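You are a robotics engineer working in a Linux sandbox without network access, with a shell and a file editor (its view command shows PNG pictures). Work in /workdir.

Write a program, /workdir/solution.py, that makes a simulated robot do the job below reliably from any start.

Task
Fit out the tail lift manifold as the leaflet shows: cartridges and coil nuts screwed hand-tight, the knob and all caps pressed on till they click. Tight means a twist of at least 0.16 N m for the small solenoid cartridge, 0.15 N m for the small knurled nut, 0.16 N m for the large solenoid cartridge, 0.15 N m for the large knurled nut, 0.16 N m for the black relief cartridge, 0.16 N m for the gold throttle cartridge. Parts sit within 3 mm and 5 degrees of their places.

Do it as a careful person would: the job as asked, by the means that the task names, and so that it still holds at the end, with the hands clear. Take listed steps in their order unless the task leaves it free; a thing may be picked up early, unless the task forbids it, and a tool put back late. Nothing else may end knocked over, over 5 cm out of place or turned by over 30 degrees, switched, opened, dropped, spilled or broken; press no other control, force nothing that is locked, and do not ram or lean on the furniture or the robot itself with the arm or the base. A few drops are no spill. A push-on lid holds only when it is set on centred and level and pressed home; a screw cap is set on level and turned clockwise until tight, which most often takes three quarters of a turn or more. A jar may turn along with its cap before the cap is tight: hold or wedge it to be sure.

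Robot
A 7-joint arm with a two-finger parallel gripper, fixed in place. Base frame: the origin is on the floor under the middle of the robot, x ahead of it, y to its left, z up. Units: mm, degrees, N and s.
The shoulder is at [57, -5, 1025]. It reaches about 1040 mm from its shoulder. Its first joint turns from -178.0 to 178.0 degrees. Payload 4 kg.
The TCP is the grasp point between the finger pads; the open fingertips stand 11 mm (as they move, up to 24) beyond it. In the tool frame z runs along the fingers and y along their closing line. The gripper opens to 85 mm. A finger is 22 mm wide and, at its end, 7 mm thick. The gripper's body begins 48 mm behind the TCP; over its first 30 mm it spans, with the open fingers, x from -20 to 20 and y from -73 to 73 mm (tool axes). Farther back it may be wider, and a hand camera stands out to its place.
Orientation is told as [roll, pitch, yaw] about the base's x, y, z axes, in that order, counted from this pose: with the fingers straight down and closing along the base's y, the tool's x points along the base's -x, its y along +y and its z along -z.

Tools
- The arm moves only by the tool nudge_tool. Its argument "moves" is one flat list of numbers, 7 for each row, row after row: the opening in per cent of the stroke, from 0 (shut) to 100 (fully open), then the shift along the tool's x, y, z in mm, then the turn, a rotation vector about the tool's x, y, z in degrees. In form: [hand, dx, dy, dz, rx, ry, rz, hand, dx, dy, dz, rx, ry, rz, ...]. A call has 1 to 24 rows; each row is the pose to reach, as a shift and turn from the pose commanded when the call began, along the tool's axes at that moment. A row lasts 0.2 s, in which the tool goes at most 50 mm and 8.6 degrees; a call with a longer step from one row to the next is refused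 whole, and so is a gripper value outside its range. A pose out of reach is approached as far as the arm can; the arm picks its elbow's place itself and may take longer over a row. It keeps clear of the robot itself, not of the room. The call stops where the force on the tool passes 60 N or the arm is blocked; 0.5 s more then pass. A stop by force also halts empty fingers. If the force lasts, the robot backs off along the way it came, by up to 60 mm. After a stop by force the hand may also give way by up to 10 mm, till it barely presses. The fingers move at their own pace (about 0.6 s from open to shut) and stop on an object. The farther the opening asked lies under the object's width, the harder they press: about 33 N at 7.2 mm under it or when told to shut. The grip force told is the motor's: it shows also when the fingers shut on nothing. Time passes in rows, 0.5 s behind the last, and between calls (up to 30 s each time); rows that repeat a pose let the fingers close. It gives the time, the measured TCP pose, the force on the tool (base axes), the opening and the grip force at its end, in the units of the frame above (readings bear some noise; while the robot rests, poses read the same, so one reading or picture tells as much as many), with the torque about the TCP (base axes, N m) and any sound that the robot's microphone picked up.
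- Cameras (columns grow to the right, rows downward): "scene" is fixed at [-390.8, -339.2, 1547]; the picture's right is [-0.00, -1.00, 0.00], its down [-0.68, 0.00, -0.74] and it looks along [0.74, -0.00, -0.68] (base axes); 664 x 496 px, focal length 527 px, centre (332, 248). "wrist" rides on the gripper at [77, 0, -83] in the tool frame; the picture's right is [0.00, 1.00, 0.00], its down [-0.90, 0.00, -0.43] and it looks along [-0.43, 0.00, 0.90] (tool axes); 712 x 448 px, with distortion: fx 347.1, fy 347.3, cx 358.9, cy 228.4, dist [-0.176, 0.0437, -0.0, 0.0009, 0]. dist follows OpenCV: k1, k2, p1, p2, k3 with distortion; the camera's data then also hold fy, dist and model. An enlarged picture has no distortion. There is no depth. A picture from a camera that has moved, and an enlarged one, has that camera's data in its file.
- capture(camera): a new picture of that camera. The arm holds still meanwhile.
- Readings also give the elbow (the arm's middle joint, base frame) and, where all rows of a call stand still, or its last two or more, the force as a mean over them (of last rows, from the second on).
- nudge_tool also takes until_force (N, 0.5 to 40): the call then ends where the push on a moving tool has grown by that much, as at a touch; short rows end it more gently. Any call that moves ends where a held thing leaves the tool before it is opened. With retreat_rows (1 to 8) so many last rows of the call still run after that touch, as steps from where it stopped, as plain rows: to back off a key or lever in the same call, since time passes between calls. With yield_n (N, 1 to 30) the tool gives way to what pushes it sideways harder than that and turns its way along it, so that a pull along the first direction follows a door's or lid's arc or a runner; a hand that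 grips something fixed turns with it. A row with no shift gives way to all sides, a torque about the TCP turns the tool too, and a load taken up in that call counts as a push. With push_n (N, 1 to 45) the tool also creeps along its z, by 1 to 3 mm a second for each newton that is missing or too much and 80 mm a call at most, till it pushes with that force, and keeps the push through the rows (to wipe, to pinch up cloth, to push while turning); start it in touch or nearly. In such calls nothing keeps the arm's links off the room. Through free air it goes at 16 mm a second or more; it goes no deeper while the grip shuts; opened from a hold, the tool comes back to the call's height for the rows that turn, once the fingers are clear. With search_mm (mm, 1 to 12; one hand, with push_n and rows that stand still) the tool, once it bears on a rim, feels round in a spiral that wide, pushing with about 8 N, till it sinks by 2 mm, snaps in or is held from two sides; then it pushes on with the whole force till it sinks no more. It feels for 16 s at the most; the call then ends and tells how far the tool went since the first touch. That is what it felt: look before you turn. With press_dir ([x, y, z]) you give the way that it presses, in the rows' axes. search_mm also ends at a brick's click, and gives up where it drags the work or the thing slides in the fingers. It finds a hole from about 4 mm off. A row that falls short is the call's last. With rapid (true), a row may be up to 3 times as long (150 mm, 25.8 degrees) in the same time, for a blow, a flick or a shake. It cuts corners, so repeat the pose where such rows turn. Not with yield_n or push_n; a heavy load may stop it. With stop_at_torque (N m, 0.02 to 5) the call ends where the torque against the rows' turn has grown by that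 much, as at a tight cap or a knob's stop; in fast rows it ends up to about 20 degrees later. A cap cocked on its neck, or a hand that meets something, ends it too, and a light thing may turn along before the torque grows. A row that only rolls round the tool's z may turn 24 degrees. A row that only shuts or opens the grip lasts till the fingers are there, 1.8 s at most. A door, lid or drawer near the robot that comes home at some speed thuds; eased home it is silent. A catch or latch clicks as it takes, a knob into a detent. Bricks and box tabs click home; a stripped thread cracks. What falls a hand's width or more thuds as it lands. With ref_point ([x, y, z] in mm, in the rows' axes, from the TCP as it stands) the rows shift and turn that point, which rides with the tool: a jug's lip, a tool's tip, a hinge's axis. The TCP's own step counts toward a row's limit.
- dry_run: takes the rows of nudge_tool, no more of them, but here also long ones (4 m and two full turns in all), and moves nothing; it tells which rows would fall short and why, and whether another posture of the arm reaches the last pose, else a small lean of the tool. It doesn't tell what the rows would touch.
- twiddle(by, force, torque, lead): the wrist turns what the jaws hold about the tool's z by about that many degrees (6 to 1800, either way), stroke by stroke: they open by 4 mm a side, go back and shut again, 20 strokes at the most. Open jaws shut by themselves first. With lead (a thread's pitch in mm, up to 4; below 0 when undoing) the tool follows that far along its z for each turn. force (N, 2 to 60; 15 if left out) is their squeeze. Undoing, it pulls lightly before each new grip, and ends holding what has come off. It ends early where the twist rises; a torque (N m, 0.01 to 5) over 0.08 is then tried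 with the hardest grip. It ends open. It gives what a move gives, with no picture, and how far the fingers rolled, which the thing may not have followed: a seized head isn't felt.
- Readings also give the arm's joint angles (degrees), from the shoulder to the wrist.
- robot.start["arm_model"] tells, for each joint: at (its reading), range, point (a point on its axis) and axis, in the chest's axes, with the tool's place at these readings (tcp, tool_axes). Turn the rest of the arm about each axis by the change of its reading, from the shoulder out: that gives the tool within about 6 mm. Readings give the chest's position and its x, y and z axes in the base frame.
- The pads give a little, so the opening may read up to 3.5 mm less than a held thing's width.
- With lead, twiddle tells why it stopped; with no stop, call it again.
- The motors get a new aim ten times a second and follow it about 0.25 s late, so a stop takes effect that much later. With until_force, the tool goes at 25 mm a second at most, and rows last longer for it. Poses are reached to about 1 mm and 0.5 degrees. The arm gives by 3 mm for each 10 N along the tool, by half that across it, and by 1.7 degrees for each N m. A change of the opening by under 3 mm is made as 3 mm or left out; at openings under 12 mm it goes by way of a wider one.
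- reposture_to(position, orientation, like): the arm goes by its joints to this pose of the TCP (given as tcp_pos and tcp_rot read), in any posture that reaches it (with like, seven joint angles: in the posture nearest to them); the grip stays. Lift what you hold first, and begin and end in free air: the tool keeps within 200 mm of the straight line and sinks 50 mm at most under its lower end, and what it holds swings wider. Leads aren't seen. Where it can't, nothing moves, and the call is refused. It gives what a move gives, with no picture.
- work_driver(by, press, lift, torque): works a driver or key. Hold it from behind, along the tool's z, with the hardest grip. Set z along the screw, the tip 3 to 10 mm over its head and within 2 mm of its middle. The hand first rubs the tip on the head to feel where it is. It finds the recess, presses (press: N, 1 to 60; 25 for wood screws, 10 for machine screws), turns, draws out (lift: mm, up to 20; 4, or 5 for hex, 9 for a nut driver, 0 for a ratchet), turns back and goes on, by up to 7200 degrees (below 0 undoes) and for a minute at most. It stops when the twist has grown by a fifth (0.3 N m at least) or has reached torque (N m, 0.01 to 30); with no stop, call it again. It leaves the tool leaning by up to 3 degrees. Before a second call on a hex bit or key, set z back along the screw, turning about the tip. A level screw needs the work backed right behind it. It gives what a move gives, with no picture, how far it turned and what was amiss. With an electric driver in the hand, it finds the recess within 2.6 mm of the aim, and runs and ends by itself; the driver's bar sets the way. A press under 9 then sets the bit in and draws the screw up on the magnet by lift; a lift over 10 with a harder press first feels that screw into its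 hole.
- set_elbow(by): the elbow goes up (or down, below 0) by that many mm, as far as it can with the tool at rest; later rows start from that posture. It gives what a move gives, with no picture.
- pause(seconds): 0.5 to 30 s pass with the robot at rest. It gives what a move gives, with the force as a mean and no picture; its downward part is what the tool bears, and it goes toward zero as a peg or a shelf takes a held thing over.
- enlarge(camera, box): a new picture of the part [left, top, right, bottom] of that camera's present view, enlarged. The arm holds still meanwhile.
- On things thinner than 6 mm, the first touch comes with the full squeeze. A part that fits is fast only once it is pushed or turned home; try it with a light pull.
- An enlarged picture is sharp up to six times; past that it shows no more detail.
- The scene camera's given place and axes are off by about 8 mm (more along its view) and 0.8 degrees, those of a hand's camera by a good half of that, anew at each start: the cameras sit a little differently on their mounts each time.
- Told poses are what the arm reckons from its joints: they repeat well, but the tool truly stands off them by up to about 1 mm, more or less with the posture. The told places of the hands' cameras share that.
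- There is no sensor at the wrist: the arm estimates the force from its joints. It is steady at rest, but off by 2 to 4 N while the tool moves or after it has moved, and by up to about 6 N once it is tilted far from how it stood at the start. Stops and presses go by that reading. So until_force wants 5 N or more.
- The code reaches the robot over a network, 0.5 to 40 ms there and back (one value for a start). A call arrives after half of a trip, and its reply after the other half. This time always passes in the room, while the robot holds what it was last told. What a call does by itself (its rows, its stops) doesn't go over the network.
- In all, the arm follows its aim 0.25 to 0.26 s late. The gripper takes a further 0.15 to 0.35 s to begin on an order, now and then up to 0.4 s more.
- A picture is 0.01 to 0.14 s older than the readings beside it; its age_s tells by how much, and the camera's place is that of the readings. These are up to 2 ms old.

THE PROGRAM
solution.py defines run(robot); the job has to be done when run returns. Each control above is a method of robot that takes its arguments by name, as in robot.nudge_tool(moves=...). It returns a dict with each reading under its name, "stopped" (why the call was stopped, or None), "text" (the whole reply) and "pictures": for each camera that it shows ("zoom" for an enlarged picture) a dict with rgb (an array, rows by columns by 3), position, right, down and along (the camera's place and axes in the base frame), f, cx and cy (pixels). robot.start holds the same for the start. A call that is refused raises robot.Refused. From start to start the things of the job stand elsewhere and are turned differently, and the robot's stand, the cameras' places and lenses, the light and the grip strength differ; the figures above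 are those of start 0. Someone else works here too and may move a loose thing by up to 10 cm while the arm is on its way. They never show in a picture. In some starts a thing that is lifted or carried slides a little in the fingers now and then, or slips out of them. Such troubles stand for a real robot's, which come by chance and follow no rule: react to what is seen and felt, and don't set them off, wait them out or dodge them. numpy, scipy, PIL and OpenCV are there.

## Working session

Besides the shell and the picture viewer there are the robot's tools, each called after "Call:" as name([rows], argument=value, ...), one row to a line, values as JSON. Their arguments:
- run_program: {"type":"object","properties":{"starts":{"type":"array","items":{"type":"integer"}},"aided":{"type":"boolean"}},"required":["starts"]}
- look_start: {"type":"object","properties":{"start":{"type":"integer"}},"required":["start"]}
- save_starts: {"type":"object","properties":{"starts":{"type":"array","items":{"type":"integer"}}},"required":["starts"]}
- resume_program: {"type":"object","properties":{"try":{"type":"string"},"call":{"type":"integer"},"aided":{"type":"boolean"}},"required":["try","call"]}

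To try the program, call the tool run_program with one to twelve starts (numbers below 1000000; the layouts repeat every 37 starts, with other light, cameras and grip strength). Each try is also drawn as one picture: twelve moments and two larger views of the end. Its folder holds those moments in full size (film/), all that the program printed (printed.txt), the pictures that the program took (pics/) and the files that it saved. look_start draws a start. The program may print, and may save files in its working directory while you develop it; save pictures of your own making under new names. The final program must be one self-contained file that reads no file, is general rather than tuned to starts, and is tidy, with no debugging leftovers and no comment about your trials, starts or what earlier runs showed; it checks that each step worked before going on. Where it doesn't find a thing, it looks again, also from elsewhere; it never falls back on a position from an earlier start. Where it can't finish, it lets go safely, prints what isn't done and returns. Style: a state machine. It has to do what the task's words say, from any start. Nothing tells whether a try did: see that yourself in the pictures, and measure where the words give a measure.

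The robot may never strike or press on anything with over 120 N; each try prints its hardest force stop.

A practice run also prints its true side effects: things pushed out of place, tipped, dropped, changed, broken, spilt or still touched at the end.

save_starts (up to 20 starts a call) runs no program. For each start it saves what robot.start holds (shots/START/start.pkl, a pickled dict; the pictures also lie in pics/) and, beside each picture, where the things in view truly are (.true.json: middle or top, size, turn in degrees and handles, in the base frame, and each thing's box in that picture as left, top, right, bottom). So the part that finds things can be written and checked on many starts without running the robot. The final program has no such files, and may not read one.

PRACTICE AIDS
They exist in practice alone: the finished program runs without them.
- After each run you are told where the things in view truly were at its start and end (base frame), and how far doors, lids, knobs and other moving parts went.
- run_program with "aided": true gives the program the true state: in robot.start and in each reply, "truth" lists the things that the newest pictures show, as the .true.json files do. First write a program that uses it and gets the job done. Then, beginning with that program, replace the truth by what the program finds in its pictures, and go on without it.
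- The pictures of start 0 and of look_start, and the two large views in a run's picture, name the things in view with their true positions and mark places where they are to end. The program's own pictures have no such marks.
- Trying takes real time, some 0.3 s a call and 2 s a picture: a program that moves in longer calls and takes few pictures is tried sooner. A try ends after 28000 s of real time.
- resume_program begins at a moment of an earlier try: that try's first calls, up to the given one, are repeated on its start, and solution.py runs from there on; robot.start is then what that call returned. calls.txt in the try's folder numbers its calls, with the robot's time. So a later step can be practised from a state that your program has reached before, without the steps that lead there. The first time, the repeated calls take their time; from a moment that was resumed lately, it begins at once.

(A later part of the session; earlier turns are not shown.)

```bash
cd /workdir && cat src/e_bench.py src/g_find.py
```

```text
# ---------------------------------------------------------------- what stands on the bench

BENCH = 740.
HEIGHT = 68.
BORES = {'SV1': (-105, 25.5, 10.), 'SV2': (-35, 25.5, 13.7), 'RV': (35, 25.5, 11.6), 'FC': (105, 25.5, 8.5)}
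PORTS = {name: (40 * index - 120, -34.3, radius) for index, (name, radius) in enumerate(
    {'P': 9.5, 'A1': 7.5, 'B1': 7.5, 'M': 5.7, 'A2': 7.5, 'B2': 7.5, 'T': 11.}.items())}
BLOCK = Shape([box((-145, 145), (-60, 60), (8 - HEIGHT, 0), 'steel')], [(x, y, 0, r, 1) for x, y, r in BORES.values()], 5.)
PLATE = Shape([box((-171, 171), (-63, 63), (-HEIGHT, 8 - HEIGHT), 'metal'),
               box((-168, -145), (-16, 16), (8 - HEIGHT, -38), 'metal'),
               box((145, 168), (-16, 16), (8 - HEIGHT, -38), 'metal')], spacing=5.)
NIPPLES = [Shape([rod(r + 4.7, 0, 7.5, 'metal', (0, 1), (x, y)), rod(r, 7.5, 22.3, 'metal', (0, 3), (x, y))])
           for x, y, r in PORTS.values()]
RACK_PLACE = pose((-310, 10.5, 29 - HEIGHT))
RACK = Shape([box((-120, 120), (-21.5, 21.5), (-29, 0), 'metal')],
             [(x, 0, 0, r, 1) for x, (_, _, r) in zip((-90, -30, 30, 90), BORES.values())], 5.)
LEAFLET = Shape([box((-212.5, 212.5), (0, 3), (0, 304), 'print')], spacing=10.)
LEAFLET_STAND = Shape([box((-212.5, 212.5), (0, 150), (0, 4), 'print')], spacing=10.)
LEAFLET_LEAN = pose(axes=rot('x', -28.3))


def find_manifold(view, step=4.):
    """The likeliest pose of the manifold in a picture, or None: dark bores and ports on plain metal amid green."""
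    xs = ys = np.arange(-1100, 1100, step)
    rgb, covered = view.plan(pose((0, 0, BENCH + HEIGHT)), xs, ys)
    light = cv2.GaussianBlur(np.log(rgb.mean(2) + 20), (0, 0), 1.)
    closed = cv2.morphologyEx(light, cv2.MORPH_CLOSE, cv2.getStructuringElement(cv2.MORPH_ELLIPSE, (11, 11)))
    spots = np.clip((closed - light) / .4, 0, 1) * covered
    green = np.clip(greenness(rgb) / .2, 0, 1) * covered
    plain = (1 - spots) * (1 - green) * covered * (rgb.mean(2) > 70)
    rows, columns = np.nonzero((cv2.blur(plain, (15, 15)) > .4) & (np.hypot(*np.meshgrid(xs, ys)) < 880))
    if not len(rows):
        return None

    def mean(image, points, yaw):
        x, y = np.rint(np.array(points)[:, :2] @ rot('z', yaw)[:2, :2].T / step).astype(int).T
        return image[rows[:, None] + y, columns[:, None] + x].mean(1)

    found = []
    for yaw in range(0, 360, 3):
        score = (mean(spots, list(BORES.values()), yaw) * (.3 + mean(spots, list(PORTS.values()), yaw))
                 * mean(plain, list(product((-134, -70, 0, 70, 134), (12, 32, 50))), yaw) ** 2
                 * (.3 + mean(green, list(product((-120, -40, 40, 120), (-85, 78))), yaw)))
        found.append((score.max(), xs[columns[score.argmax()]], ys[rows[score.argmax()]], yaw))
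    score, x, y, yaw = max(found)
    return pose((x, y, BENCH + HEIGHT), rot('z', yaw)) if score > .3 else None


def calibrate(views, frame, others, height):
    """The wrist camera's true pose on its mount and the manifold's pose, from pictures taken all round it.

    Also gives the share of the edges that agree with both."""
    frame = pose((*frame[:2, 3], height), frame[:3, :3])
    spreads = np.r_[[5.] * 3, [.7] * 3, 20, 20, .1, 0, 0, 5, [.3] * 3 * len(views)]
    blocks = [max((fit(Thing(BLOCK, frame), [view], (12, 12, 5, .5, .5, 2), (reach, reach / 2, 4, 2, 1), others)
                   for reach in (8, 18)), key=lambda result: result[1])[0] for view in views]

    def poses(values, index):
        slack = values[12 + 3 * index:15 + 3 * index]
        return frame @ twist(values[6:12]), shifted(views[index].told, slack) @ twist(values)

    values = np.zeros(len(spreads))
    for _ in range(2):
        found = [Edges(view, block, 1, others) for view, block in zip(views, blocks)]
        values = descend(lambda trial: np.concatenate([e.errors(*poses(trial, i)) for i, e in enumerate(found)]),
                         spreads, .15, values, 6)
        blocks = [Thing(BLOCK, view.frame @ inverse(poses(values, index)[1]) @ poses(values, index)[0])
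                  for index, view in enumerate(views)]
    error = np.concatenate([abs(edges.errors(*poses(values, i))) for i, edges in enumerate(found)])
    return twist(values), poses(values, 0)[0], (error < .4).sum() / max(sum(edges.count for edges in found), 100)


def find_leaflet(views, manifold):
    """The pose of the leaflet's foot line behind the manifold, or None: pale paper above it, green bench below."""
    step, level = 3., manifold @ pose((0, 0, -HEIGHT))
    xs, ys = np.arange(-620, 620, step), np.arange(-120, 560, step)
    plans = [view.plan(level, xs, ys) for view in views]
    count = sum(covered for _, covered in plans) + 1e-6
    green = sum(covered * (greenness(rgb) > .08) for rgb, covered in plans) / count
    paper = sum(covered * (greenness(rgb) < .08) * (rgb.mean(2) > 110) for rgb, covered in plans) / count
    columns, rows = np.meshgrid(np.flatnonzero(abs(xs) < 300), np.flatnonzero((ys > 80) & (ys < 350)))

    def mean(image, points, yaw):
        x, y = np.rint(np.array(points) @ rot('z', yaw)[:2, :2].T / step).astype(int).T
        return image[rows.reshape(-1, 1) + y, columns.reshape(-1, 1) + x].mean(1)

    found, line = [], np.linspace(-205, 205, 11)
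    for yaw in np.arange(-36, 37, 1.5):
        score = (mean(paper, list(product(line, (4,))), yaw) * mean(green, list(product(line, (-5,))), yaw)
                 * (1 + mean(green, [(-224, 4), (224, 4)], yaw)))
        found.append((score.max(), xs[columns.flat[score.argmax()]], ys[rows.flat[score.argmax()]], yaw))
    score, x, y, yaw = max(found)
    if score < .4:
        return None
    foot = level @ pose((x, y, 0), rot('z', yaw))
    sheet, _ = fit(Thing(LEAFLET, foot @ LEAFLET_LEAN), views, (12, 4, 0, 0, 0, 2), (14, 7, 3), [Thing(BLOCK, manifold)], foot)
    return sheet.frame @ inverse(LEAFLET_LEAN)


# ---------------------------------------------------------------- finding the loose parts

BENCH_COLOUR = np.array([110, 150, 125])
MISFIT = 4.
# Each paint's ranges of hue, saturation and brightness; the sides of neutral things take on the bench's green.
PAINTS = {'bench': [((198, 222), (.24, .4), (-.6, .3)), ((195, 230), (.2, .34), (-.9, -.25))],
          'red': [((-26, 6), (.3, 3), (-1.4, 1))],
          'orange': [((297, 325), (.45, 3), (-1.2, 1))],
          'yellow': [((264, 284), (.55, 3), (-.9, 1))],
          'gold': [((250, 295), (.2, 1.1), (-1.6, 1))],
          'green': [((200, 224), (.55, 3), (-1.3, .5))],
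          'blue': [((85, 150), (.3, 3), (-1.3, 1))],
          'white': [((0, 360), (0, .19), (-.3, 1)), ((195, 260), (0, .27), (-.8, -.2))],
          'steel': [((0, 360), (0, .17), (-1.3, 1)), ((190, 240), (0, .29), (-1.3, -.25))],
          'black': [((0, 360), (0, .17), (-3, -.15)), ((190, 240), (0, .3), (-3, -.65))]}
PAINTS['metal'] = PAINTS['white'] + PAINTS['steel'] + PAINTS['black']
PAINTS['coil'] = PAINTS['black'] + [((225, 270), (.15, .9), (-2, -.3))]


def balance(views):
    """The gains that give the bench its usual colour."""
    pixels = np.concatenate([view.rgb[::4, ::4].reshape(-1, 3) for view in views])
    return BENCH_COLOUR / np.median(pixels[(greenness(pixels) > .1) & (pixels[:, 1] > 60)], 0)


def bench_top(views, manifold, step=6.):
    """The outline of as much of the bench as the pictures show."""
    level = manifold @ pose((0, 0, -HEIGHT))
    xs, ys = np.arange(-900, 900, step), np.arange(-600, 600, step)
    plans = [view.plan(level, xs, ys) for view in views]
    green = np.any([covered & (misfit(tones_of(rgb), 'bench') < 2) for rgb, covered in plans], 0)
    _, labels, sizes, _ = cv2.connectedComponentsWithStats(cv2.erode(np.uint8(green), np.ones((3, 3))))
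    rows, columns = np.nonzero((labels > 0) & (sizes[labels, 4] > 60))
    return ConvexHull(carry(level, np.c_[xs[columns], ys[rows], 0 * rows])[:, :2]).equations


def beyond(top, points):
    """How far each point lies outside the bench's outline."""
    return (points[..., :2] @ top[:, :2].T + top[:, 2]).max(-1)


def tones_of(rgb):
    logs = np.log(rgb + 15)
    red, blue = logs[..., 0] - logs[..., 1], logs[..., 2] - logs[..., 1]
    return np.degrees(np.arctan2(blue, red)), np.hypot(red, blue), logs.max(-1) - np.float32(np.log(165))


def misfit(tones, paint):
    hue, saturation, light = tones
    least = np.full(hue.shape, MISFIT, np.float32)
    for hues, saturations, lights in PAINTS[paint]:
        turn = np.maximum(abs(wrap(hue - sum(hues) / 2)) - (hues[1] - hues[0]) / 2, 0) * saturation / 57.3
        least = np.minimum(least, (turn / .03) ** 2 + ((saturation - saturation.clip(*saturations)) / .03) ** 2
                           + ((light - light.clip(*lights)) / .12) ** 2)
    return least


class Chart:
    """A picture with, for each pixel, how badly the bench and the things known so far account for its colour."""

    def __init__(self, view, top, things):
        self.view, self.misfits = view, {}
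        self.tones = tones_of(cv2.GaussianBlur(view.rgb, (0, 0), .6))
        coarse = np.stack(np.meshgrid(*(np.arange(size // 8) * 8 + 3.5 for size in view.size)), -1)
        rays, floor = (values.reshape(*coarse.shape[:2], 3) for values in
                       (view.rays(coarse.reshape(-1, 2)), view.on_level(coarse.reshape(-1, 2), BENCH)))
        self.rays = unit(cv2.resize(rays, tuple(view.size)))
        self.tried = np.zeros(self.rays.shape[:2], bool)
        self.depth = np.full(self.rays.shape[:2], np.inf, np.float32)
        self.unexplained = self.misfit('bench') * (cv2.resize(beyond(top, floor), tuple(view.size)) < 0)
        for thing in (*view.blockers, *things):
            self.add(thing)

    def misfit(self, paint):
        if paint not in self.misfits:
            self.misfits[paint] = misfit(self.tones, paint) if paint in PAINTS else np.zeros_like(self.depth)
            if paint == 'steel':
                self.misfits[paint] = np.minimum(self.misfits[paint], self.misfit('bench') + 1.5)
        return self.misfits[paint]

    def cast(self, thing):
        """The window of the picture that a thing lies in, and there the depth of each of its solids."""
        pixels = self.view.project(thing.cloud)
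        pixels = pixels[self.view.contains(pixels, -40)]
        if not self.view.contains(pixels).any():
            return np.s_[:0, :0], []
        low, high = np.maximum(pixels.min(0) - 6, 0).astype(int), (pixels.max(0) + 7).astype(int)
        window, step = np.s_[low[1]:high[1], low[0]:high[0]], 1 + int(np.prod(high - low) ** .5 / 70)
        rays = cv2.blur(self.rays[window], (step, step), anchor=(0, 0))[::step, ::step] @ np.float32(thing.frame[:3, :3])
        eye, (height, width) = carry(inverse(thing.frame), self.view.eye), self.depth[window].shape
        return window, [cv2.resize(solid.entry(eye, rays), None, fx=step, fy=step, interpolation=cv2.INTER_NEAREST)[:height, :width]
                        for solid in thing.shape.solids]

    def add(self, thing):
        window, depths = self.cast(thing)
        fringe = np.ones((1 + 2 * int(np.clip(1.5 * self.view.scale(thing.middle), 2, 4)),) * 2)
        for solid, depth in zip(thing.shape.solids, depths):
            self.depth[window] = np.minimum(self.depth[window], depth)
            covered = cv2.dilate(np.uint8(np.isfinite(depth)), fringe) > 0
            self.unexplained[window] = np.minimum(self.unexplained[window],
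                                                  np.where(covered, self.misfit(solid.colour)[window], MISFIT))

    def account(self, thing):
        """What a thing accounts for, and how much of it is in sight, in mm2."""
        window, depths = self.cast(thing)
        if not depths:
            return np.zeros(2)
        seen = np.min(depths, 0) < self.depth[window] + 3
        wrong = np.choose(np.argmin(depths, 0), [self.misfit(solid.colour)[window] for solid in thing.shape.solids])
        return np.array([(self.unexplained[window] - wrong)[seen].sum() / MISFIT, seen.sum()]) / self.view.scale(thing.middle) ** 2

    def bare(self, thing):
        """How much of a thing's place shows the bare bench, and how much of it is in sight, in mm2."""
        window, depths = self.cast(thing)
        if not depths:
            return np.zeros(2)
        seen = np.min(depths, 0) < self.depth[window] + 3
        return np.array([(self.misfit('bench')[window][seen] < 1).sum(), seen.sum()]) / self.view.scale(thing.middle) ** 2

    def weigh(self, shape, frames, count=None):
        """Roughly what a shape would account for in each of these poses."""
        points, normals, colours = (values[:count] for values in shape.patches)
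        axes = frames[:, :3, :3].transpose(0, 2, 1)
        spots = points @ axes + frames[:, None, :3, 3]
        pixels, sight = self.view.project(spots), self.view.eye - spots
        distance = np.linalg.norm(sight, axis=-1)
        area = np.maximum(((normals @ axes) * sight).sum(-1) / distance, 0) * len(shape.patches[0]) / len(points)
        x, y = np.moveaxis(np.clip(np.rint(pixels).astype(int), 0, self.view.size - 1), -1, 0)
        area *= self.view.contains(pixels) & (distance < self.depth[y, x] + 3)
        gain = self.unexplained[y, x]
        for colour in set(colours):
            gain[:, colours == colour] -= self.misfit(colour)[y[:, colours == colour], x[:, colours == colour]]
        return (gain * area).sum(1) / MISFIT

    def stain(self):
        """The largest patch that is not accounted for and not yet looked into: its size in mm2 and its pixels."""
        mask = cv2.morphologyEx(np.uint8((self.unexplained > 2.5) & ~self.tried), cv2.MORPH_OPEN, np.ones((3, 3)))
        count, labels, stats, centres = cv2.connectedComponentsWithStats(mask)
        if count < 2:
            return 0., None
        sizes = [area / self.view.scale(spot) ** 2 for area, spot in zip(stats[1:, 4], self.view.on_level(centres[1:], BENCH + 15))]
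        return max(sizes), np.argwhere(labels == 1 + np.argmax(sizes))[:, ::-1]


def weigh(charts, shape, frames, count=None):
    return sum(chart.weigh(shape, np.array(frames), count) for chart in charts)


def account(charts, thing):
    return sum(chart.account(thing) for chart in charts)


def nudged(frame, middle, shifts, turns):
    """The pose shifted on its level and turned about the upright through a point, in all these ways."""
    frames = np.array([pose(middle, rot('z', turn)) @ pose(-middle) @ frame for turn in turns]).repeat(len(shifts), 0)
    frames[:, :2, 3] += np.tile(np.array(shifts)[:, :2], (len(turns), 1))
    return frames


def likeliest(charts, view, pixels, kind, tilt, bench):
    """The part of that kind, resting in that way behind these pixels of a view, that accounts for the most."""
    turns = range(0, 360, 15) if tilt == 90 else (0,)
    frames, step, slack = [], 5. if len(turns) > 1 else 3., 12 * (tilt != 90 and kind.length > 30)
    for level in bench.levels:
        frame = kind.resting(0, 0, level, tilt, 0).frame
        spots = view.on_level(pixels[::len(pixels) // 400 + 1], carry(frame, (0, 0, kind.length / 2))[2])
        spots = np.unique(np.rint((spots[:, None] + circle(slack, 0, 8)).reshape(-1, 3) / step), axis=0) * step
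        spots = spots[(bench.level_at(spots) == level) & (beyond(bench.top, spots) < 10)]
        frames.extend(nudged(frame, np.zeros(3), spots, turns))
    if kind.family == 'cartridge' and tilt == 0:
        frames.extend(bench.manifold @ RACK_PLACE @ pose((x, y, -23)) for x, y, *_ in RACK.holes)
    if not frames:
        return None
    frames = np.array(frames)[np.argsort(-weigh(charts, kind.core, frames, 32))[:50]]
    frame = frames[weigh(charts, kind.core, frames).argmax()]
    for step in (3, 2, 1):
        frames = nudged(frame, carry(frame, (0, 0, kind.length / 2)), step * np.array(list(product((0, -1, 1), repeat=2))),
                        (0, -3 * step, 3 * step)[:len(turns)])
        frame = frames[weigh(charts, kind.core, frames).argmax()]
    return Thing(kind.core, frame, kind)


def settle(thing, views, others, reaches=(3, 1.5, 1)):
    """Fit a resting part by its edges; a lying cartridge may lean on something."""
    lying = 45 < tilt_of(thing.frame) < 135
    across = unit(np.cross(UP, thing.frame[:3, 2])) if lying else np.array([0., 1., 0.])
    pivot = pose(carry(thing.frame, (0, 0, thing.kind.length / 2)), np.c_[np.cross(across, UP), across, UP])
    leans = lying and thing.kind.family == 'cartridge'
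    turns = lying or thing.kind.family in ('coil', 'cartridge')
    return fit(thing, views, (3, 3, .3 + leans, 0, 2 * leans, 8 * turns), reaches, others, pivot)


def resolve(thing, charts, others):
    """Settle what a rough search leaves open: which way a part lies and how far along, or where a coil's plug points.

    Gives the part and the share of its outline that the pictures bear out."""
    kind, views = thing.kind, [chart.view for chart in charts]
    thing, share = settle(thing, views, others, (5, 3, 1.5))
    if kind.family == 'coil':
        choices = [[thing.frame @ spun(turn) for turn in range(0, 360, 15)]]
    elif kind.family == 'cartridge' and tilt_of(thing.frame) > 45:
        middle = carry(thing.frame, (0, 0, kind.length / 2))
        along = heading(thing.frame[:3, 2])
        choices = [[pose(middle + (0, 0, rise), rot('z', along + turn) @ rot('y', kind.lying[0] + slope))
                    @ pose((0, 0, shift - kind.length / 2)) for shift in range(-24, 25, 4)]
                   for turn in (0, 180) for slope, rise in ((0, 0), (12, 2))]
    else:
        return thing, share
    found = [(thing, share)] * (thing.shape is kind.shape)
    for frames in choices:
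        best = max((Thing(kind.shape, frame, kind) for frame in frames), key=lambda other: account(charts, other)[0])
        found.append(settle(best, views, others))
    return max(found, key=lambda result: account(charts, result[0])[0] * result[1])


def readings(charts, chart, size, pixels, kinds, bench, any_way):
    """What a patch of a picture may be: for each kind that fits it, a merit and the part."""
    around = chart.view.on_level(pixels.mean(0), BENCH + 15) + circle(20, 0, 12)
    charts = sorted(charts, key=lambda other: -other.view.shows(around, bench.fixed[:1]).sum() * other.view.scale(around[0])
                    - 1000 * (other is chart))[:3]
    guesses = []
    for kind in kinds:
        colours = np.min([chart.misfit(solid.colour)[pixels[:, 1], pixels[:, 0]] for solid in kind.shape.solids], 0)
        if (colours < 2).mean() * size > .1 * kind.area:
            guesses += [likeliest(charts, chart.view, pixels, kind, tilt, bench) for tilt in kind.tilts(any_way)]
    guesses = [(account(charts, thing)[0], thing) for thing in guesses if thing]
    found = {}
    for gain, thing in guesses:
        if gain > max(.6 * max(gain for gain, _ in guesses), .2 * thing.kind.area):
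            thing, share = resolve(thing, charts, bench.fixed)
            gain, area = account(charts, thing)
            if share > .25 and gain * share > max(.12 * area + .05 * thing.kind.area, found.get(thing.kind, (0,))[0]):
                found[thing.kind] = (gain * share, thing)
                thing.share = share
    return found


def search(charts, wanted, bench, any_way):
    """Parts of the wanted kinds where the pictures show something that is not accounted for."""
    objects = []
    for _ in range(3 * len(wanted) + 6):
        (size, pixels), chart = max(((chart.stain(), chart) for chart in charts), key=lambda item: item[0][0])
        if size < .3 * min(kind.area for kind in wanted):
            break
        found = readings(charts, chart, size, pixels, dict.fromkeys(wanted), bench, any_way)
        if found:
            objects.append(found)
            for other in charts:
                other.add(max(found.values(), key=lambda item: item[0])[1])
        else:
            chart.tried[pixels[:, 1], pixels[:, 0]] = True
    merits = np.array([[found.get(kind, (0,))[0] for kind in wanted] for found in objects]).reshape(-1, len(wanted))
    return [objects[row][wanted[column]][1] for row, column in zip(*linear_sum_assignment(merits, maximize=True))
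            if merits[row, column]]


def flipped(thing):
    return Thing(thing.shape, thing.frame @ pose((0, 0, thing.kind.length), rot('x', 180)), thing.kind)


def hollow(view, cap, others):
    """What share of the rim of a cap's mouth a picture shows at the end that faces the camera."""
    if carry(inverse(cap.frame), view.eye)[2] > 0:
        cap = flipped(cap)
    edges = Edges(view, cap, 1, others)
    return (np.hypot(*edges.points[:, :2].T) < cap.kind.girth - 2).sum() / edges.rims


class Bench:
    """What is known to stand on the bench."""

    levels = (BENCH, BENCH + 8, BENCH + 29, BENCH + HEIGHT)

    def __init__(self, manifold, leaflet, top):
        self.manifold, self.top, self.loose, self.fitted = manifold, top, [], {}
        self.block, self.plate, self.rack = Thing(BLOCK, manifold), Thing(PLATE, manifold), Thing(RACK, manifold @ RACK_PLACE)
        self.furniture = [self.block, self.plate, self.rack, *(Thing(shape, manifold) for shape in NIPPLES),
                          Thing(LEAFLET, leaflet @ LEAFLET_LEAN), Thing(LEAFLET_STAND, leaflet)]

    @property
    def fixed(self):
        return self.furniture + list(self.fitted.values())

    def besides(self, thing):
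        return [other for other in self.fixed + self.loose if other is not thing]

    def level_at(self, points):
        level = np.full(len(points), BENCH)
        for thing, height in zip((self.plate, self.rack, self.block), self.levels[1:]):
            local = carry(inverse(thing.frame), points)
            level[(abs(local[:, :2]) < thing.shape.corners[:, :2].max(0)).all(1)] = height
        return level

    def update(self, views, kinds, any_way=False):
        """Bring the loose parts up to date with new pictures; kinds lists all that should be lying about."""
        charts, unsure, wanted = [Chart(view, self.top, self.fixed) for view in views], [], list(kinds)
        for thing in sorted(self.loose, key=lambda thing: np.linalg.norm(thing.middle - views[0].eye)):
            bare, area = sum(chart.bare(thing) for chart in charts)
            if area > .15 * thing.kind.area and bare > .8 * area:
                self.loose.remove(thing)
                continue
            if area > .5 * thing.kind.area:
                settled, share = settle(thing, views, self.besides(thing))
                if share < .4:
                    unsure.append(thing)
                    continue
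                thing.frame = settled.frame
                wanted.remove(thing.kind)
            for chart in charts:
                chart.add(thing)
        for new in search(charts, wanted, self, any_way) if wanted else ():
            alike = [thing for thing in self.loose if thing.kind is new.kind]
            if len(alike) >= kinds.count(new.kind):
                old = min(alike, key=lambda thing: np.linalg.norm(thing.middle - new.middle) - 200 * (thing in unsure))
                if np.linalg.norm(old.middle - new.middle) > 130 or new.share < .5:
                    continue
                self.loose.remove(old)
            new.sure = not any_way and new.kind is not TAMPER
            self.loose.append(new)
```

```bash
cd /workdir && cat src/h_plan.py dev/trace.py dev/lib.py dev/pics.py dev/*.sh
```

```text
# ---------------------------------------------------------------- planning

ALLOWANCE = np.array([0, 0, 1, 2, 2, 2, 4, 4, 5, 5, 6, 10.])
FLOOR = 2.8
HOVER = 66.


@lru_cache(None)
def hand_corners(width):
    boxes = hand(width).reshape(-1, 2, 3)
    picks = np.array(list(product((0, 1), repeat=3)))
    corners = boxes[:, picks, np.arange(3)]
    return np.concatenate([corners, corners * (1, -1, 1)], 1)


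def hand_gap(tool, width, points):
    """How near the points come to the hand."""
    local = np.float32(tool[:3, :3].T) @ np.asarray(points, np.float32).T - np.float32(tool[:3, 3] @ tool[:3, :3])[:, None]
    local[1] = abs(local[1])
    x, y, z = local
    local = local[:, (z < 48) & (y < 98) & (x > -84) & (x < 126) & ((z < -24) | (abs(x) < 42) & (y < width / 2 + 56))]
    boxes = np.float32(hand(round(width)))
    outside = local - local.clip(boxes[:, :3, None], boxes[:, 3:, None])
    return (np.sqrt(np.einsum('bkn,bkn->bn', outside, outside).min(1, initial=900)) - ALLOWANCE).min()


def lowest(tools, width):
    """How high the hand stands over the bench."""
    heights = np.einsum('...k,bck->...bc', tools[..., 2, :3], hand_corners(round(width))).min(-1) - ALLOWANCE
    return heights.min(-1) + tools[..., 2, 3] - BENCH


def upward(tool):
    """The way up that keeps a thing between the open fingers."""
    return unit(UP - tool[2, 1] * tool[:3, 1])


@dataclass(eq=False)
class Hold:
    """The tool's pose in the frame of a part, and the least and most that the part measures between the fingers."""
    tool: np.ndarray
    least: float
    width: float
    cost: float = 0.

    def fits(self, opening):
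        return self.least - 4 < opening < self.width + 1.5


@lru_cache(None)
def holds(kind):
    """Ways to hold a kind of part, each of which may also be spun about its axis."""
    found = []
    leans = np.r_[np.arange(-60, 61, 7.5), np.arange(75, 300, 15)]
    for low, high, least, sided in kind.bands:
        width, line = least * (1.155 if sided else 1), np.outer(np.arange(low + .5, high), UP)
        heights = np.linspace(low + 4, high - 1.5, 5 if high - low < 20 else 7)
        for height, lean, depth, aside in product(heights, leans, (3.5, 7), (0, -5, 5)):
            tool = pose((0, 0, height), downward(0, lean)) @ pose((aside, 0, depth - tip(width)))
            x, _, z = carry(inverse(tool), line).T
            purchase = np.minimum(11 - abs(x), np.minimum(tip(width) - z, z - tip(width) + 37)).clip(0, 5).sum() / 5
            if purchase > 2 and (lean % 180 or depth < 5) and hand_gap(tool, width + 4, kind.core.cloud) > .5:
                lever = abs(height - 45) / 4 + 4 * (not sided) if kind.family == 'cartridge' else 0
                found.append(Hold(tool, least, width, 60 / min(purchase, 18) + abs(aside) + lever))
    return found


@dataclass(eq=False)
class Move:
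    """A pose for the hand, to be reached from above with that opening."""
    tool: np.ndarray
    opening: float
    cost: float
    hold: Hold = None

    def above(self, height):
        return shifted(self.tool, height * upward(self.tool))


def tilt_cost(tools):
    tilts = np.degrees(np.arccos(np.clip(-tools[..., 2, 2], -1, 1)))
    return np.where(tilts < 63, tilts ** 2 / 250 + np.minimum(tilts, 7) / 3, np.inf)


class Space:
    """The room that the robot's reach and the things on the bench leave for the hand."""

    def __init__(self, chain, things):
        column = [circle(80, z, 24, chain.points[0]) for z in np.arange(BENCH, chain.shoulder[2] + 60, 20)]
        self.chain, self.things = chain, things
        self.points = np.float32(np.concatenate(column + [thing.cloud for thing in things]))
        self.tree = cKDTree(self.points[sum(map(len, column)):] if things else [(0, 0, 0)])
        self.walls = [(inverse(thing.frame), solid) for thing in things if thing.kind is None
                      for solid in thing.shape.solids if solid.sharp.all()]

    def gap(self, tool, width):
        gap = hand_gap(tool, width, self.points)
        corners = carry(tool, hand_corners(round(width)))
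        for frame, solid in self.walls if 0 < gap < 8 else ():
            outside = (carry(frame, corners) @ solid.normals.T - solid.offsets).max(-1)
            gap = min(gap, (outside.min(1) - ALLOWANCE).min())
        return gap

    def forearm_gap(self, joints):
        points = self.chain.forward(joints)[1]
        return self.tree.query(np.linspace(points[:, 3], points[:, 5], 8), distance_upper_bound=120)[0].min() - 60

    def entry(self, tool, openings, rise, least):
        """The move down to a pose with the first opening that leaves room to spare, or else the least gap; or None."""
        best = None
        for opening in openings:
            gap = np.inf
            for lift in (0, *np.arange(10, rise, 18), rise):
                gap = min(gap, self.gap(shifted(tool, lift * upward(tool)), opening))
                if gap < least:
                    break
            else:
                cost = max(6.5 - gap, 0) ** 2 / 3 + (openings[0] - opening) / 2
                best = Move(tool, opening, cost) if best is None or cost < best.cost else best
                if gap > 5:
                    break
        joints = best and self.chain.posture(tool)
        if joints is None or not self.chain.spans(best.above(rise)) or self.forearm_gap(joints) < 10:
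            return None
        best.cost += abs(joints[6]) / 60 + max(30 - self.chain.room(joints), 0) / 3 + max(20 - abs(joints[5]), 0) / 5
        return best

    def cheapest(self, tools, costs, judge, width, floor=FLOOR):
        """The cheapest of the moves that judge makes of these poses, given by their numbers; or None."""
        usable = self.chain.spans(tools, 4) & (lowest(tools, width) > floor)
        stretch = self.chain.stretch(tools)
        costs = costs + tilt_cost(tools) + np.maximum(np.maximum(stretch - SPAN[1], SPAN[0] - stretch) + 30, 0) / 4
        best, since, usable = None, 0, usable & np.isfinite(costs)
        for index in np.flatnonzero(usable)[np.argsort(costs[usable])]:
            if best and (costs[index] > best.cost or since > 60):
                break
            move, since = judge(index), since + bool(best)
            if move and (best is None or move.cost + costs[index] < best.cost):
                best = move
                best.cost += costs[index]
        return best

    def set_down(self, hold, frames, rise, least):
        """The best move that brings a part, so held, into one of these poses."""
        tools, openings = np.array(frames) @ hold.tool, (hold.width + 10, hold.width + 5)
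        return self.cheapest(tools, np.zeros(len(tools)), lambda index: self.entry(tools[index], openings, rise, least),
                             hold.width, FLOOR + least - 1.5)

    def pick_up(self, thing, mount, goals, onward):
        """The best move to take a part by a hold for which onward gives a cost, not None; it carries that hold."""
        ways, spins = holds(thing.kind), np.array([spun(spin) for spin in range(0, 360, 15)])
        tools = (thing.frame @ spins @ np.array([way.tool for way in ways])[:, None]).reshape(-1, 4, 4)
        slopes = np.degrees(np.arcsin(abs(tools[:, 2, 1]).clip(0, 1)))
        later = tilt_cost(np.array(goals)[:, None] @ np.array([way.tool for way in ways])).min(0)
        costs = np.repeat([way.cost for way in ways] + later, len(spins)) + np.where(slopes < 38, .6 * slopes, np.inf)
        keep = np.flatnonzero(np.isfinite(costs))
        others, cloud = [other for other in self.things if other is not thing], thing.cloud
        near = [other for other in others if np.linalg.norm(other.middle - thing.middle) < other.shape.radius + 120]

        def judge(index):
            tool, way = tools[keep[index]], ways[keep[index] // len(spins)]
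            if lowest(tool, way.width + 12) < FLOOR - 1 or hand_gap(tool, way.width + 4, cloud) < .5:
                return None
            move = self.entry(tool, (way.width + 16, way.width + 11, way.width + 6), HOVER, 1.5)
            hold = Hold(inverse(thing.frame) @ tool, way.least, way.width, way.cost)
            further = move and onward(way, hold)
            if further is None:
                return None
            eye = (move.above(HOVER) @ mount)[:3, 3]
            hidden = np.any([other.shape.hides(other.frame, eye, cloud[::9]) for other in near] + [cloud[::9, 0] > np.inf], 0)
            move.cost, move.hold = move.cost + further - later[keep[index] // len(spins)] + 25 * hidden.mean(), hold
            return move

        return self.cheapest(tools[keep], costs[keep], judge, min(way.width for way in ways))

    def arc(self, seat, hold, opening, longest):
        """The widest range of spins, up to the longest, through which the hand can turn a part in this seat."""
        spins, rolls = np.arange(0, 360, 10), []
        for spin in spins:
            tool = seat @ spun(spin) @ hold.tool
            free = self.chain.spans(tool, 15) and self.gap(tool, opening) > 2
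            joints = self.chain.posture(tool) if free else None
            rolls.append(np.nan if joints is None or self.chain.room(joints) < 22 else joints[6])
        rolls, found = np.tile(rolls, 2), []
        for first in range(len(spins)):
            count = np.argmin(np.r_[abs(np.diff(rolls[first:first + 1 + longest // 10])) < 40, False])
            found += [(count, -abs(rolls[first:first + count + 1]).max(), spins[first])] * bool(count)
        count, _, first = max(found, default=(0, 0, 0))
        return first, first + 10 * count

    def raised(self, tool, rise):
        """A pose so much higher, drawn in or out where the reach asks for it."""
        tool = shifted(tool, rise * UP)
        outward = unit((tool[:3, 3] - WRIST * tool[:3, 2] - self.chain.shoulder) * (1, 1, 0))
        for _ in range(30 * bool(rise)):
            if self.chain.spans(tool, 8):
                break
            tool = shifted(tool, outward * (8 if self.chain.stretch(tool) < np.mean(SPAN) else -8))
        return tool

    def route(self, start, joints, goal, width, load):
        """A free path to the goal for the hand and the points of its load, or None."""
        def room(tool):
            if load is None:
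                return self.gap(tool, width), lowest(tool, width)
            points = carry(tool, load)
            return (min(self.gap(tool, width), self.tree.query(points, distance_upper_bound=40)[0].min()),
                    min(lowest(tool, width), points[:, 2].min() - BENCH))

        needs = np.minimum(np.minimum(room(start), room(goal)) - 2, (18, 60))
        rises = (0, 40, 90, 160, 260)
        firsts = [self.chain.solve(self.raised(start, rise), [joints]) for rise in rises]
        lasts = [self.chain.posture(self.raised(goal, rise), joints) for rise in rises]
        for up, down in sorted(product(range(len(rises)), repeat=2), key=lambda pair: rises[pair[0]] + rises[pair[1]]):
            if not firsts[up][1][0] or lasts[down] is None:
                continue
            postures = np.linspace(firsts[up][0][0], lasts[down], 2 + int(abs(lasts[down] - firsts[up][0][0]).max() / 3))
            path = [*between(start, self.raised(start, rises[up]), np.linspace(0, 1, 1 + rises[up] // 20)),
                    *self.chain.forward(postures)[0][1:-1],
                    *between(goal, self.raised(goal, rises[down]), np.linspace(0, 1, 1 + rises[down] // 20))[::-1]]
            middle = range(rises[up] // 20, len(path) - rises[down] // 20)
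            wide = np.minimum(needs[0] + 4 * np.minimum(np.arange(len(path)), np.arange(len(path))[::-1]), 18)
            if self.forearm_gap(postures) > 10 and all(
                    (np.array(room(path[index])) >= (wide[index] if index in middle else needs[0], needs[1])).all()
                    for index in np.random.default_rng(0).permutation(len(path))):
                return path
        return None


import pickle, sys, time, traceback, os
np.set_printoptions(precision=2, suppress=True, linewidth=220)
LOG, JOB, T0 = [], [], time.time()
def _pic(self, camera='wrist', frame=None):
    reply = self.robot.capture(camera=camera) if frame is None else self.robot.enlarge(camera=camera, box=frame)
    P = next(iter(reply['pictures'].values())); J = JOB[0]
    LOG.append(dict(tag=J.statename, step=STEPS.index(J.step) if J.todo else -1, pic={k: v for k, v in P.items() if k != 'rgb'}, png=cv2.imencode('.png', np.ascontiguousarray(P['rgb']))[1], zoom=frame,
                    tcp=self.tcp, width=self.width, joints=self.joints, truth=reply.get('truth'), t=self.reply['time_s'], fix=J.fix, gains=J.gains, M=J.manifold,
                    part=J.part and (J.part.kind.name, J.part.frame), hold=J.hold and J.hold.tool, held=J.held,
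                    loose=J.bench and [(t.kind.name, t.frame) for t in J.bench.loose], fitted=J.bench and [(STEPS.index(s), t.frame) for s, t in J.bench.fitted.items()], leaflet=J.bench and J.bench.furniture[-1].frame, top=J.bench and J.bench.top))
    print(f'    pic {len(LOG) - 1}')
    return P
Arm.picture = _pic
_call = Arm.call; NC = [0]
def _c(self, control, aim, **a):
    _call(self, control, aim, **a); r = self.reply; J = JOB[0]; NC[0] += 1
    p = untwist(inverse(J.manifold) @ self.tcp)[:3] if J.manifold is not None else self.tcp[:3, 3]
    ex = {k: v for k, v in a.items() if k not in ('moves', 'position', 'orientation', 'like', 'seconds', 'press_dir')}
    heard = [l for l in r['text'].split('\n') if l.startswith('heard')]
    print(f"    c{NC[0] + len(LOG)} {r['time_s']:.0f}s {control[:5]} n{len(a.get('moves', [])) // 7} {ex or ''} p{p} w{r['width']} F{np.array(r['contact_force'])} T{r['wrist_torque'][2]} j{self.joints.round().astype(int)} {(r['stopped'] or '').replace('stopped in row', 'STOP').replace('the force on the tool changed by as much as was asked', 'touch').split('; the comm')[0][:90]} {heard or ''}" + (' ' + ' | '.join(l for l in r['text'].split('\n') if l.startswith(('fingers rolled', 'stopped:', 'went', 'since'))) if 'search_mm' in a or control == 'twiddle' else ''))
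Arm.call = _c
_fit = fit
def fit(thing, views, spreads, reaches, others=(), pivot=None):
    out = _fit(thing, views, spreads, reaches, others, pivot); name = sys._getframe(1).f_code.co_name; up = sys._getframe(2).f_code.co_name
    if name in ('measure_hold', 'sighted') or name == 'settle' and up in ('approach', 'take', 'examine'):
        pv = pose(thing.middle) if pivot is None else pivot
        print(f'    fit {name}/{up} {untwist(inverse(pv) @ out[0].frame @ inverse(thing.frame) @ pv)} share {out[1]:.2f}')
    return out
_hollow = hollow
def hollow(*a):
    h = _hollow(*a); print('    hollow', h); return h
def _wrap(name):
    f = getattr(Job, name)
    def g(self):
        self.statename = name; print(f"{name.upper()} {self.step if self.todo else ''} t={self.arm.reply['time_s']:.0f} real={time.time() - T0:.0f} cpu={time.process_time():.0f}")
        r = f(self)
        if name in ('choose', 'make_room') and r == self.approach:
            m = self.move; h = m.hold.tool; print(f'  plan {self.part.kind.name} at {untwist(inverse(self.manifold) @ pose(self.part.middle))[:3]} tilt {tilt_of(self.part.frame):.0f} tooltilt {180 - tilt_of(m.tool):.0f} phi {180 - tilt_of(h):.0f} tip {carry(h, (0, 0, tip(m.hold.width)))} w {m.hold.width:.0f} open {m.opening:.0f} cost {m.cost:.1f} aside {self.aside}')
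        if name == 'survey': print('  fix', untwist(self.fix), 'M', untwist(self.manifold), 'found', len(self.bench.loose), [(t.kind.name, round(float(t.share), 2)) for t in self.bench.loose if t.share < .6])
        return r
    g.__name__ = name; setattr(Job, name, g)
for _n in 'locate survey choose seek make_room approach examine take carry_over put_aside set_on press screw tighten inspect recover unload finish review shove nudge_down straighten'.split():
    if hasattr(Job, _n): _wrap(_n)
_gauge = Job.gauge
def _g(self, part, view):
    o = _gauge(self, part, view); print('  gauge', o, 'proof', self.proof); return o
Job.gauge = _g
_finish = Job.finish
def _f(self):
    _finish(self)
    if self.bench is None: return
    self.statename = 'verdict'; self.arm.grip(FULL); seen = {}
    for y in (-.5, .2):
        self.look_at(carry(self.manifold, (0, 0, 30)), [self.manifold[:3, :3] @ unit(np.array((x, y, 1))) for x in (0, -.3, .3)], 300, -self.manifold[:3, 0])
        for t in LOG[-1]['truth'] or []: seen[t['name'], tuple(t.get('centre', t.get('top', ())))] = t
    bad = []
    for step in STEPS:
        want = carry(step.seat(self.manifold, step.home), step.kind.shape.middle)
        c = [(np.array(t['centre']) - want, t) for (n, _), t in seen.items() if n == step.kind.name and 'centre' in t]
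        if not c: bad.append(f'{step.place}:{step.kind.name}:unseen'); continue
        d, t = min(c, key=lambda e: np.linalg.norm(e[0])); yaw = wrap(t['yaw'] - heading(self.manifold[:3, 0])) * (step.kind.family == 'coil')
        print('  verdict', step, d @ self.manifold[:3, :3], t['tilt'], round(yaw, 1), t['yaw'])
        if np.linalg.norm(d) > 2.5 or t['tilt'] > 3 or abs(yaw) > 3: bad.append(f'{step.place}:{step.kind.name}:{d.round(1)} {t["tilt"]} {yaw:.0f}')
    VERDICT.extend(bad)
VERDICT = []
_f.__name__ = 'finish'; Job.finish = _f
ONLY = None
def run(robot):
    out = sys.stdout; sys.stdout = open('out.txt', 'w', buffering=1)
    J = Job(robot); JOB.append(J); J.statename = ''
    if ONLY is not None: J.todo = [STEPS[i] for i in ONLY]
    try: J.run()
    except Exception: traceback.print_exc(file=sys.stdout); print('CRASH', file=out)
    finally: pickle.dump(LOG, open('log.pkl', 'wb')); print('left', len(J.skipped + J.todo), [str(s) for s in J.skipped + J.todo][:1], 'bad', len(VERDICT), VERDICT[:3], 'faults', sum(l.startswith('RECOVER') for l in open('out.txt')), f"t={J.arm.reply['time_s']:.0f} real={time.time() - T0:.0f}", file=out)
import glob,pickle,sys,time,json,os
for _f in sorted(glob.glob('/workdir/src/[a-z]_*.py')): exec(compile(open(_f).read(),_f,'exec'))
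sys.path.insert(0,'/workdir/dev'); from mont import mont
np.set_printoptions(precision=2,suppress=True,linewidth=200)
def load(d):
    L=pickle.load(open(d+'/log.pkl','rb'))
    for l in L:
        if 'pic' in l and 'rgb' not in l['pic']: l['pic']['rgb']=cv2.imdecode(l['png'],1)
    return L
def bgr(v,gain=1.): return np.clip(v.rgb[...,::-1]*gain,0,255).astype(np.uint8).copy()
def dots(im,px,col=(0,0,255),r=1.,k=1):
    for p in px: cv2.circle(im,tuple(int(x) for x in np.round(((p+.5)*k-.5)*16)),int(16*r),col,-1,16,4)
def draw(im,v,t,col=(0,0,255),k=1):
    p,_=t.shape.outline(carry(inverse(t.frame),v.eye),3/v.scale(t.middle)/k); dots(im,v.project(carry(t.frame,p)),col,.8,k)
def vw(l,fix=np.eye(4),gains=np.ones(3)): return View(l['pic'],fix,gains,[Thing(fingers(round(l['width'])),l['tcp'])])
DATA=[d for d in sorted(glob.glob('/workdir/runs/01[13]_start*')) if not d.endswith(('start5','start21'))]
def touchz(d): return [float(x.split()[1]) for x in open(d+'/out.txt') if x.startswith('touch')][0]
BYNAME={s.kind.name:s.kind for s in STEPS}
def true_thing(t):
    k=BYNAME[t['name']]; R=rot('z',t['yaw'])@rot('x',t['tilt']); c=np.array(t['centre'],float)
    if k is TAMPER and t['tilt']>30: R=rot('z',t['yaw'])@rot('y',t['tilt'])
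    elif t['tilt']>30: R=rot('z',t['yaw']-90)@rot('y',t['tilt'])
    return Thing(k.shape,pose(c-R@k.shape.middle,R),k)
def truths(L):
    out=[]
    for l in L:
        for t in l['truth'] or []:
            if t['name'] in BYNAME and not any(o['name']==t['name'] and o['centre']==t['centre'] for o in out): out.append(t)
    return out
def bench_of(l):
    b=Bench(l['M'],l['leaflet'],l['top']); b.loose=[Thing(BYNAME[n].shape,f,BYNAME[n],1.,True) for n,f in l['loose']]
    b.fitted={STEPS[i]:Thing(STEPS[i].kind.shape,f,STEPS[i].kind) for i,f in l['fitted']}; return b
def part_of(l,b): return min((t for t in b.loose if t.kind.name==l['part'][0]),key=lambda t:np.linalg.norm(t.frame[:3,3]-l['part'][1][:3,3]))
def V(l): return vw(l,l['fix'],l['gains'])
"""pics.py out.png run:idx,idx ... ; draws believed loose parts (red), current part (blue), fixed (none)"""
exec(open('/workdir/dev/lib.py').read())
ims=[]; W=int(os.environ.get('W',534)); C=int(os.environ.get('C',3))
for arg in sys.argv[2:]:
    run,idx=arg.split(':'); L=load('/workdir/runs/'+run)
    for i in map(int,idx.split(',')):
        l=L[i]; v=vw(l,l['fix'],l['gains']); im=bgr(v,float(os.environ.get('G',1)))
        if not os.environ.get('RAW'):
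            for n,f in l['loose'] or []: draw(im,v,Thing(BYNAME[n].shape,f))
            if l['part']:
                k=BYNAME[l['part'][0]]; draw(im,v,Thing(k.shape,l['tcp']@inverse(l['hold']) if l['held'] else l['part'][1]),(255,0,0))
        cv2.putText(im,f"{run[-7:]} {i} {l['tag']}",(5,22),0,.7,(255,0,255),2)
        ims.append(cv2.resize(im,(W,W*448//712),interpolation=cv2.INTER_AREA))
        if l['part'] and os.environ.get('T'):
            print(i,l['part'][0],'belief',carry(l['part'][1],BYNAME[l['part'][0]].shape.middle),[(t['centre'],t['yaw'],t['tilt']) for t in l['truth'] or [] if t['name']==l['part'][0]])
while len(ims)%C: ims.append(ims[0]*0)
cv2.imwrite(sys.argv[1],np.vstack([np.hstack(ims[i:i+C]) for i in range(0,len(ims),C)]))
#!/bin/bash
# usage: build.sh [dev files...]  -> solution.py from src/*.py plus dev extras
cd /workdir; cat src/[a-z]_*.py "$@" > solution.py; python -c "import ast;ast.parse(open('solution.py').read())" && wc -l solution.py
#!/bin/bash
# faults of runs: faults.sh 017
for d in /workdir/runs/$1_start${2:-*}; do echo "== $(basename $d)"; grep -n -E '^[a-z].*: |Traceback|Error' $d/out.txt | cut -c1-150 | awk -F: '{k=$2 $3; if (k!=p) {if (n>1) print "      x" n; print; n=0}; n++; p=k} END {if (n>1) print "      x" n}'; done
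#!/bin/bash
# show.sh run_start from to
sed -n "$2,$3p" /workdir/runs/$1/out.txt | sed -e "s/{'until_force': /uf/; s/{'stop_at_torque': /sat/; s/}//; s/  */ /g; s/ nudge / /; s/ real=.*//" -e 's/ j\[[^]]*\]//' | cut -c1-${4:-150}
```

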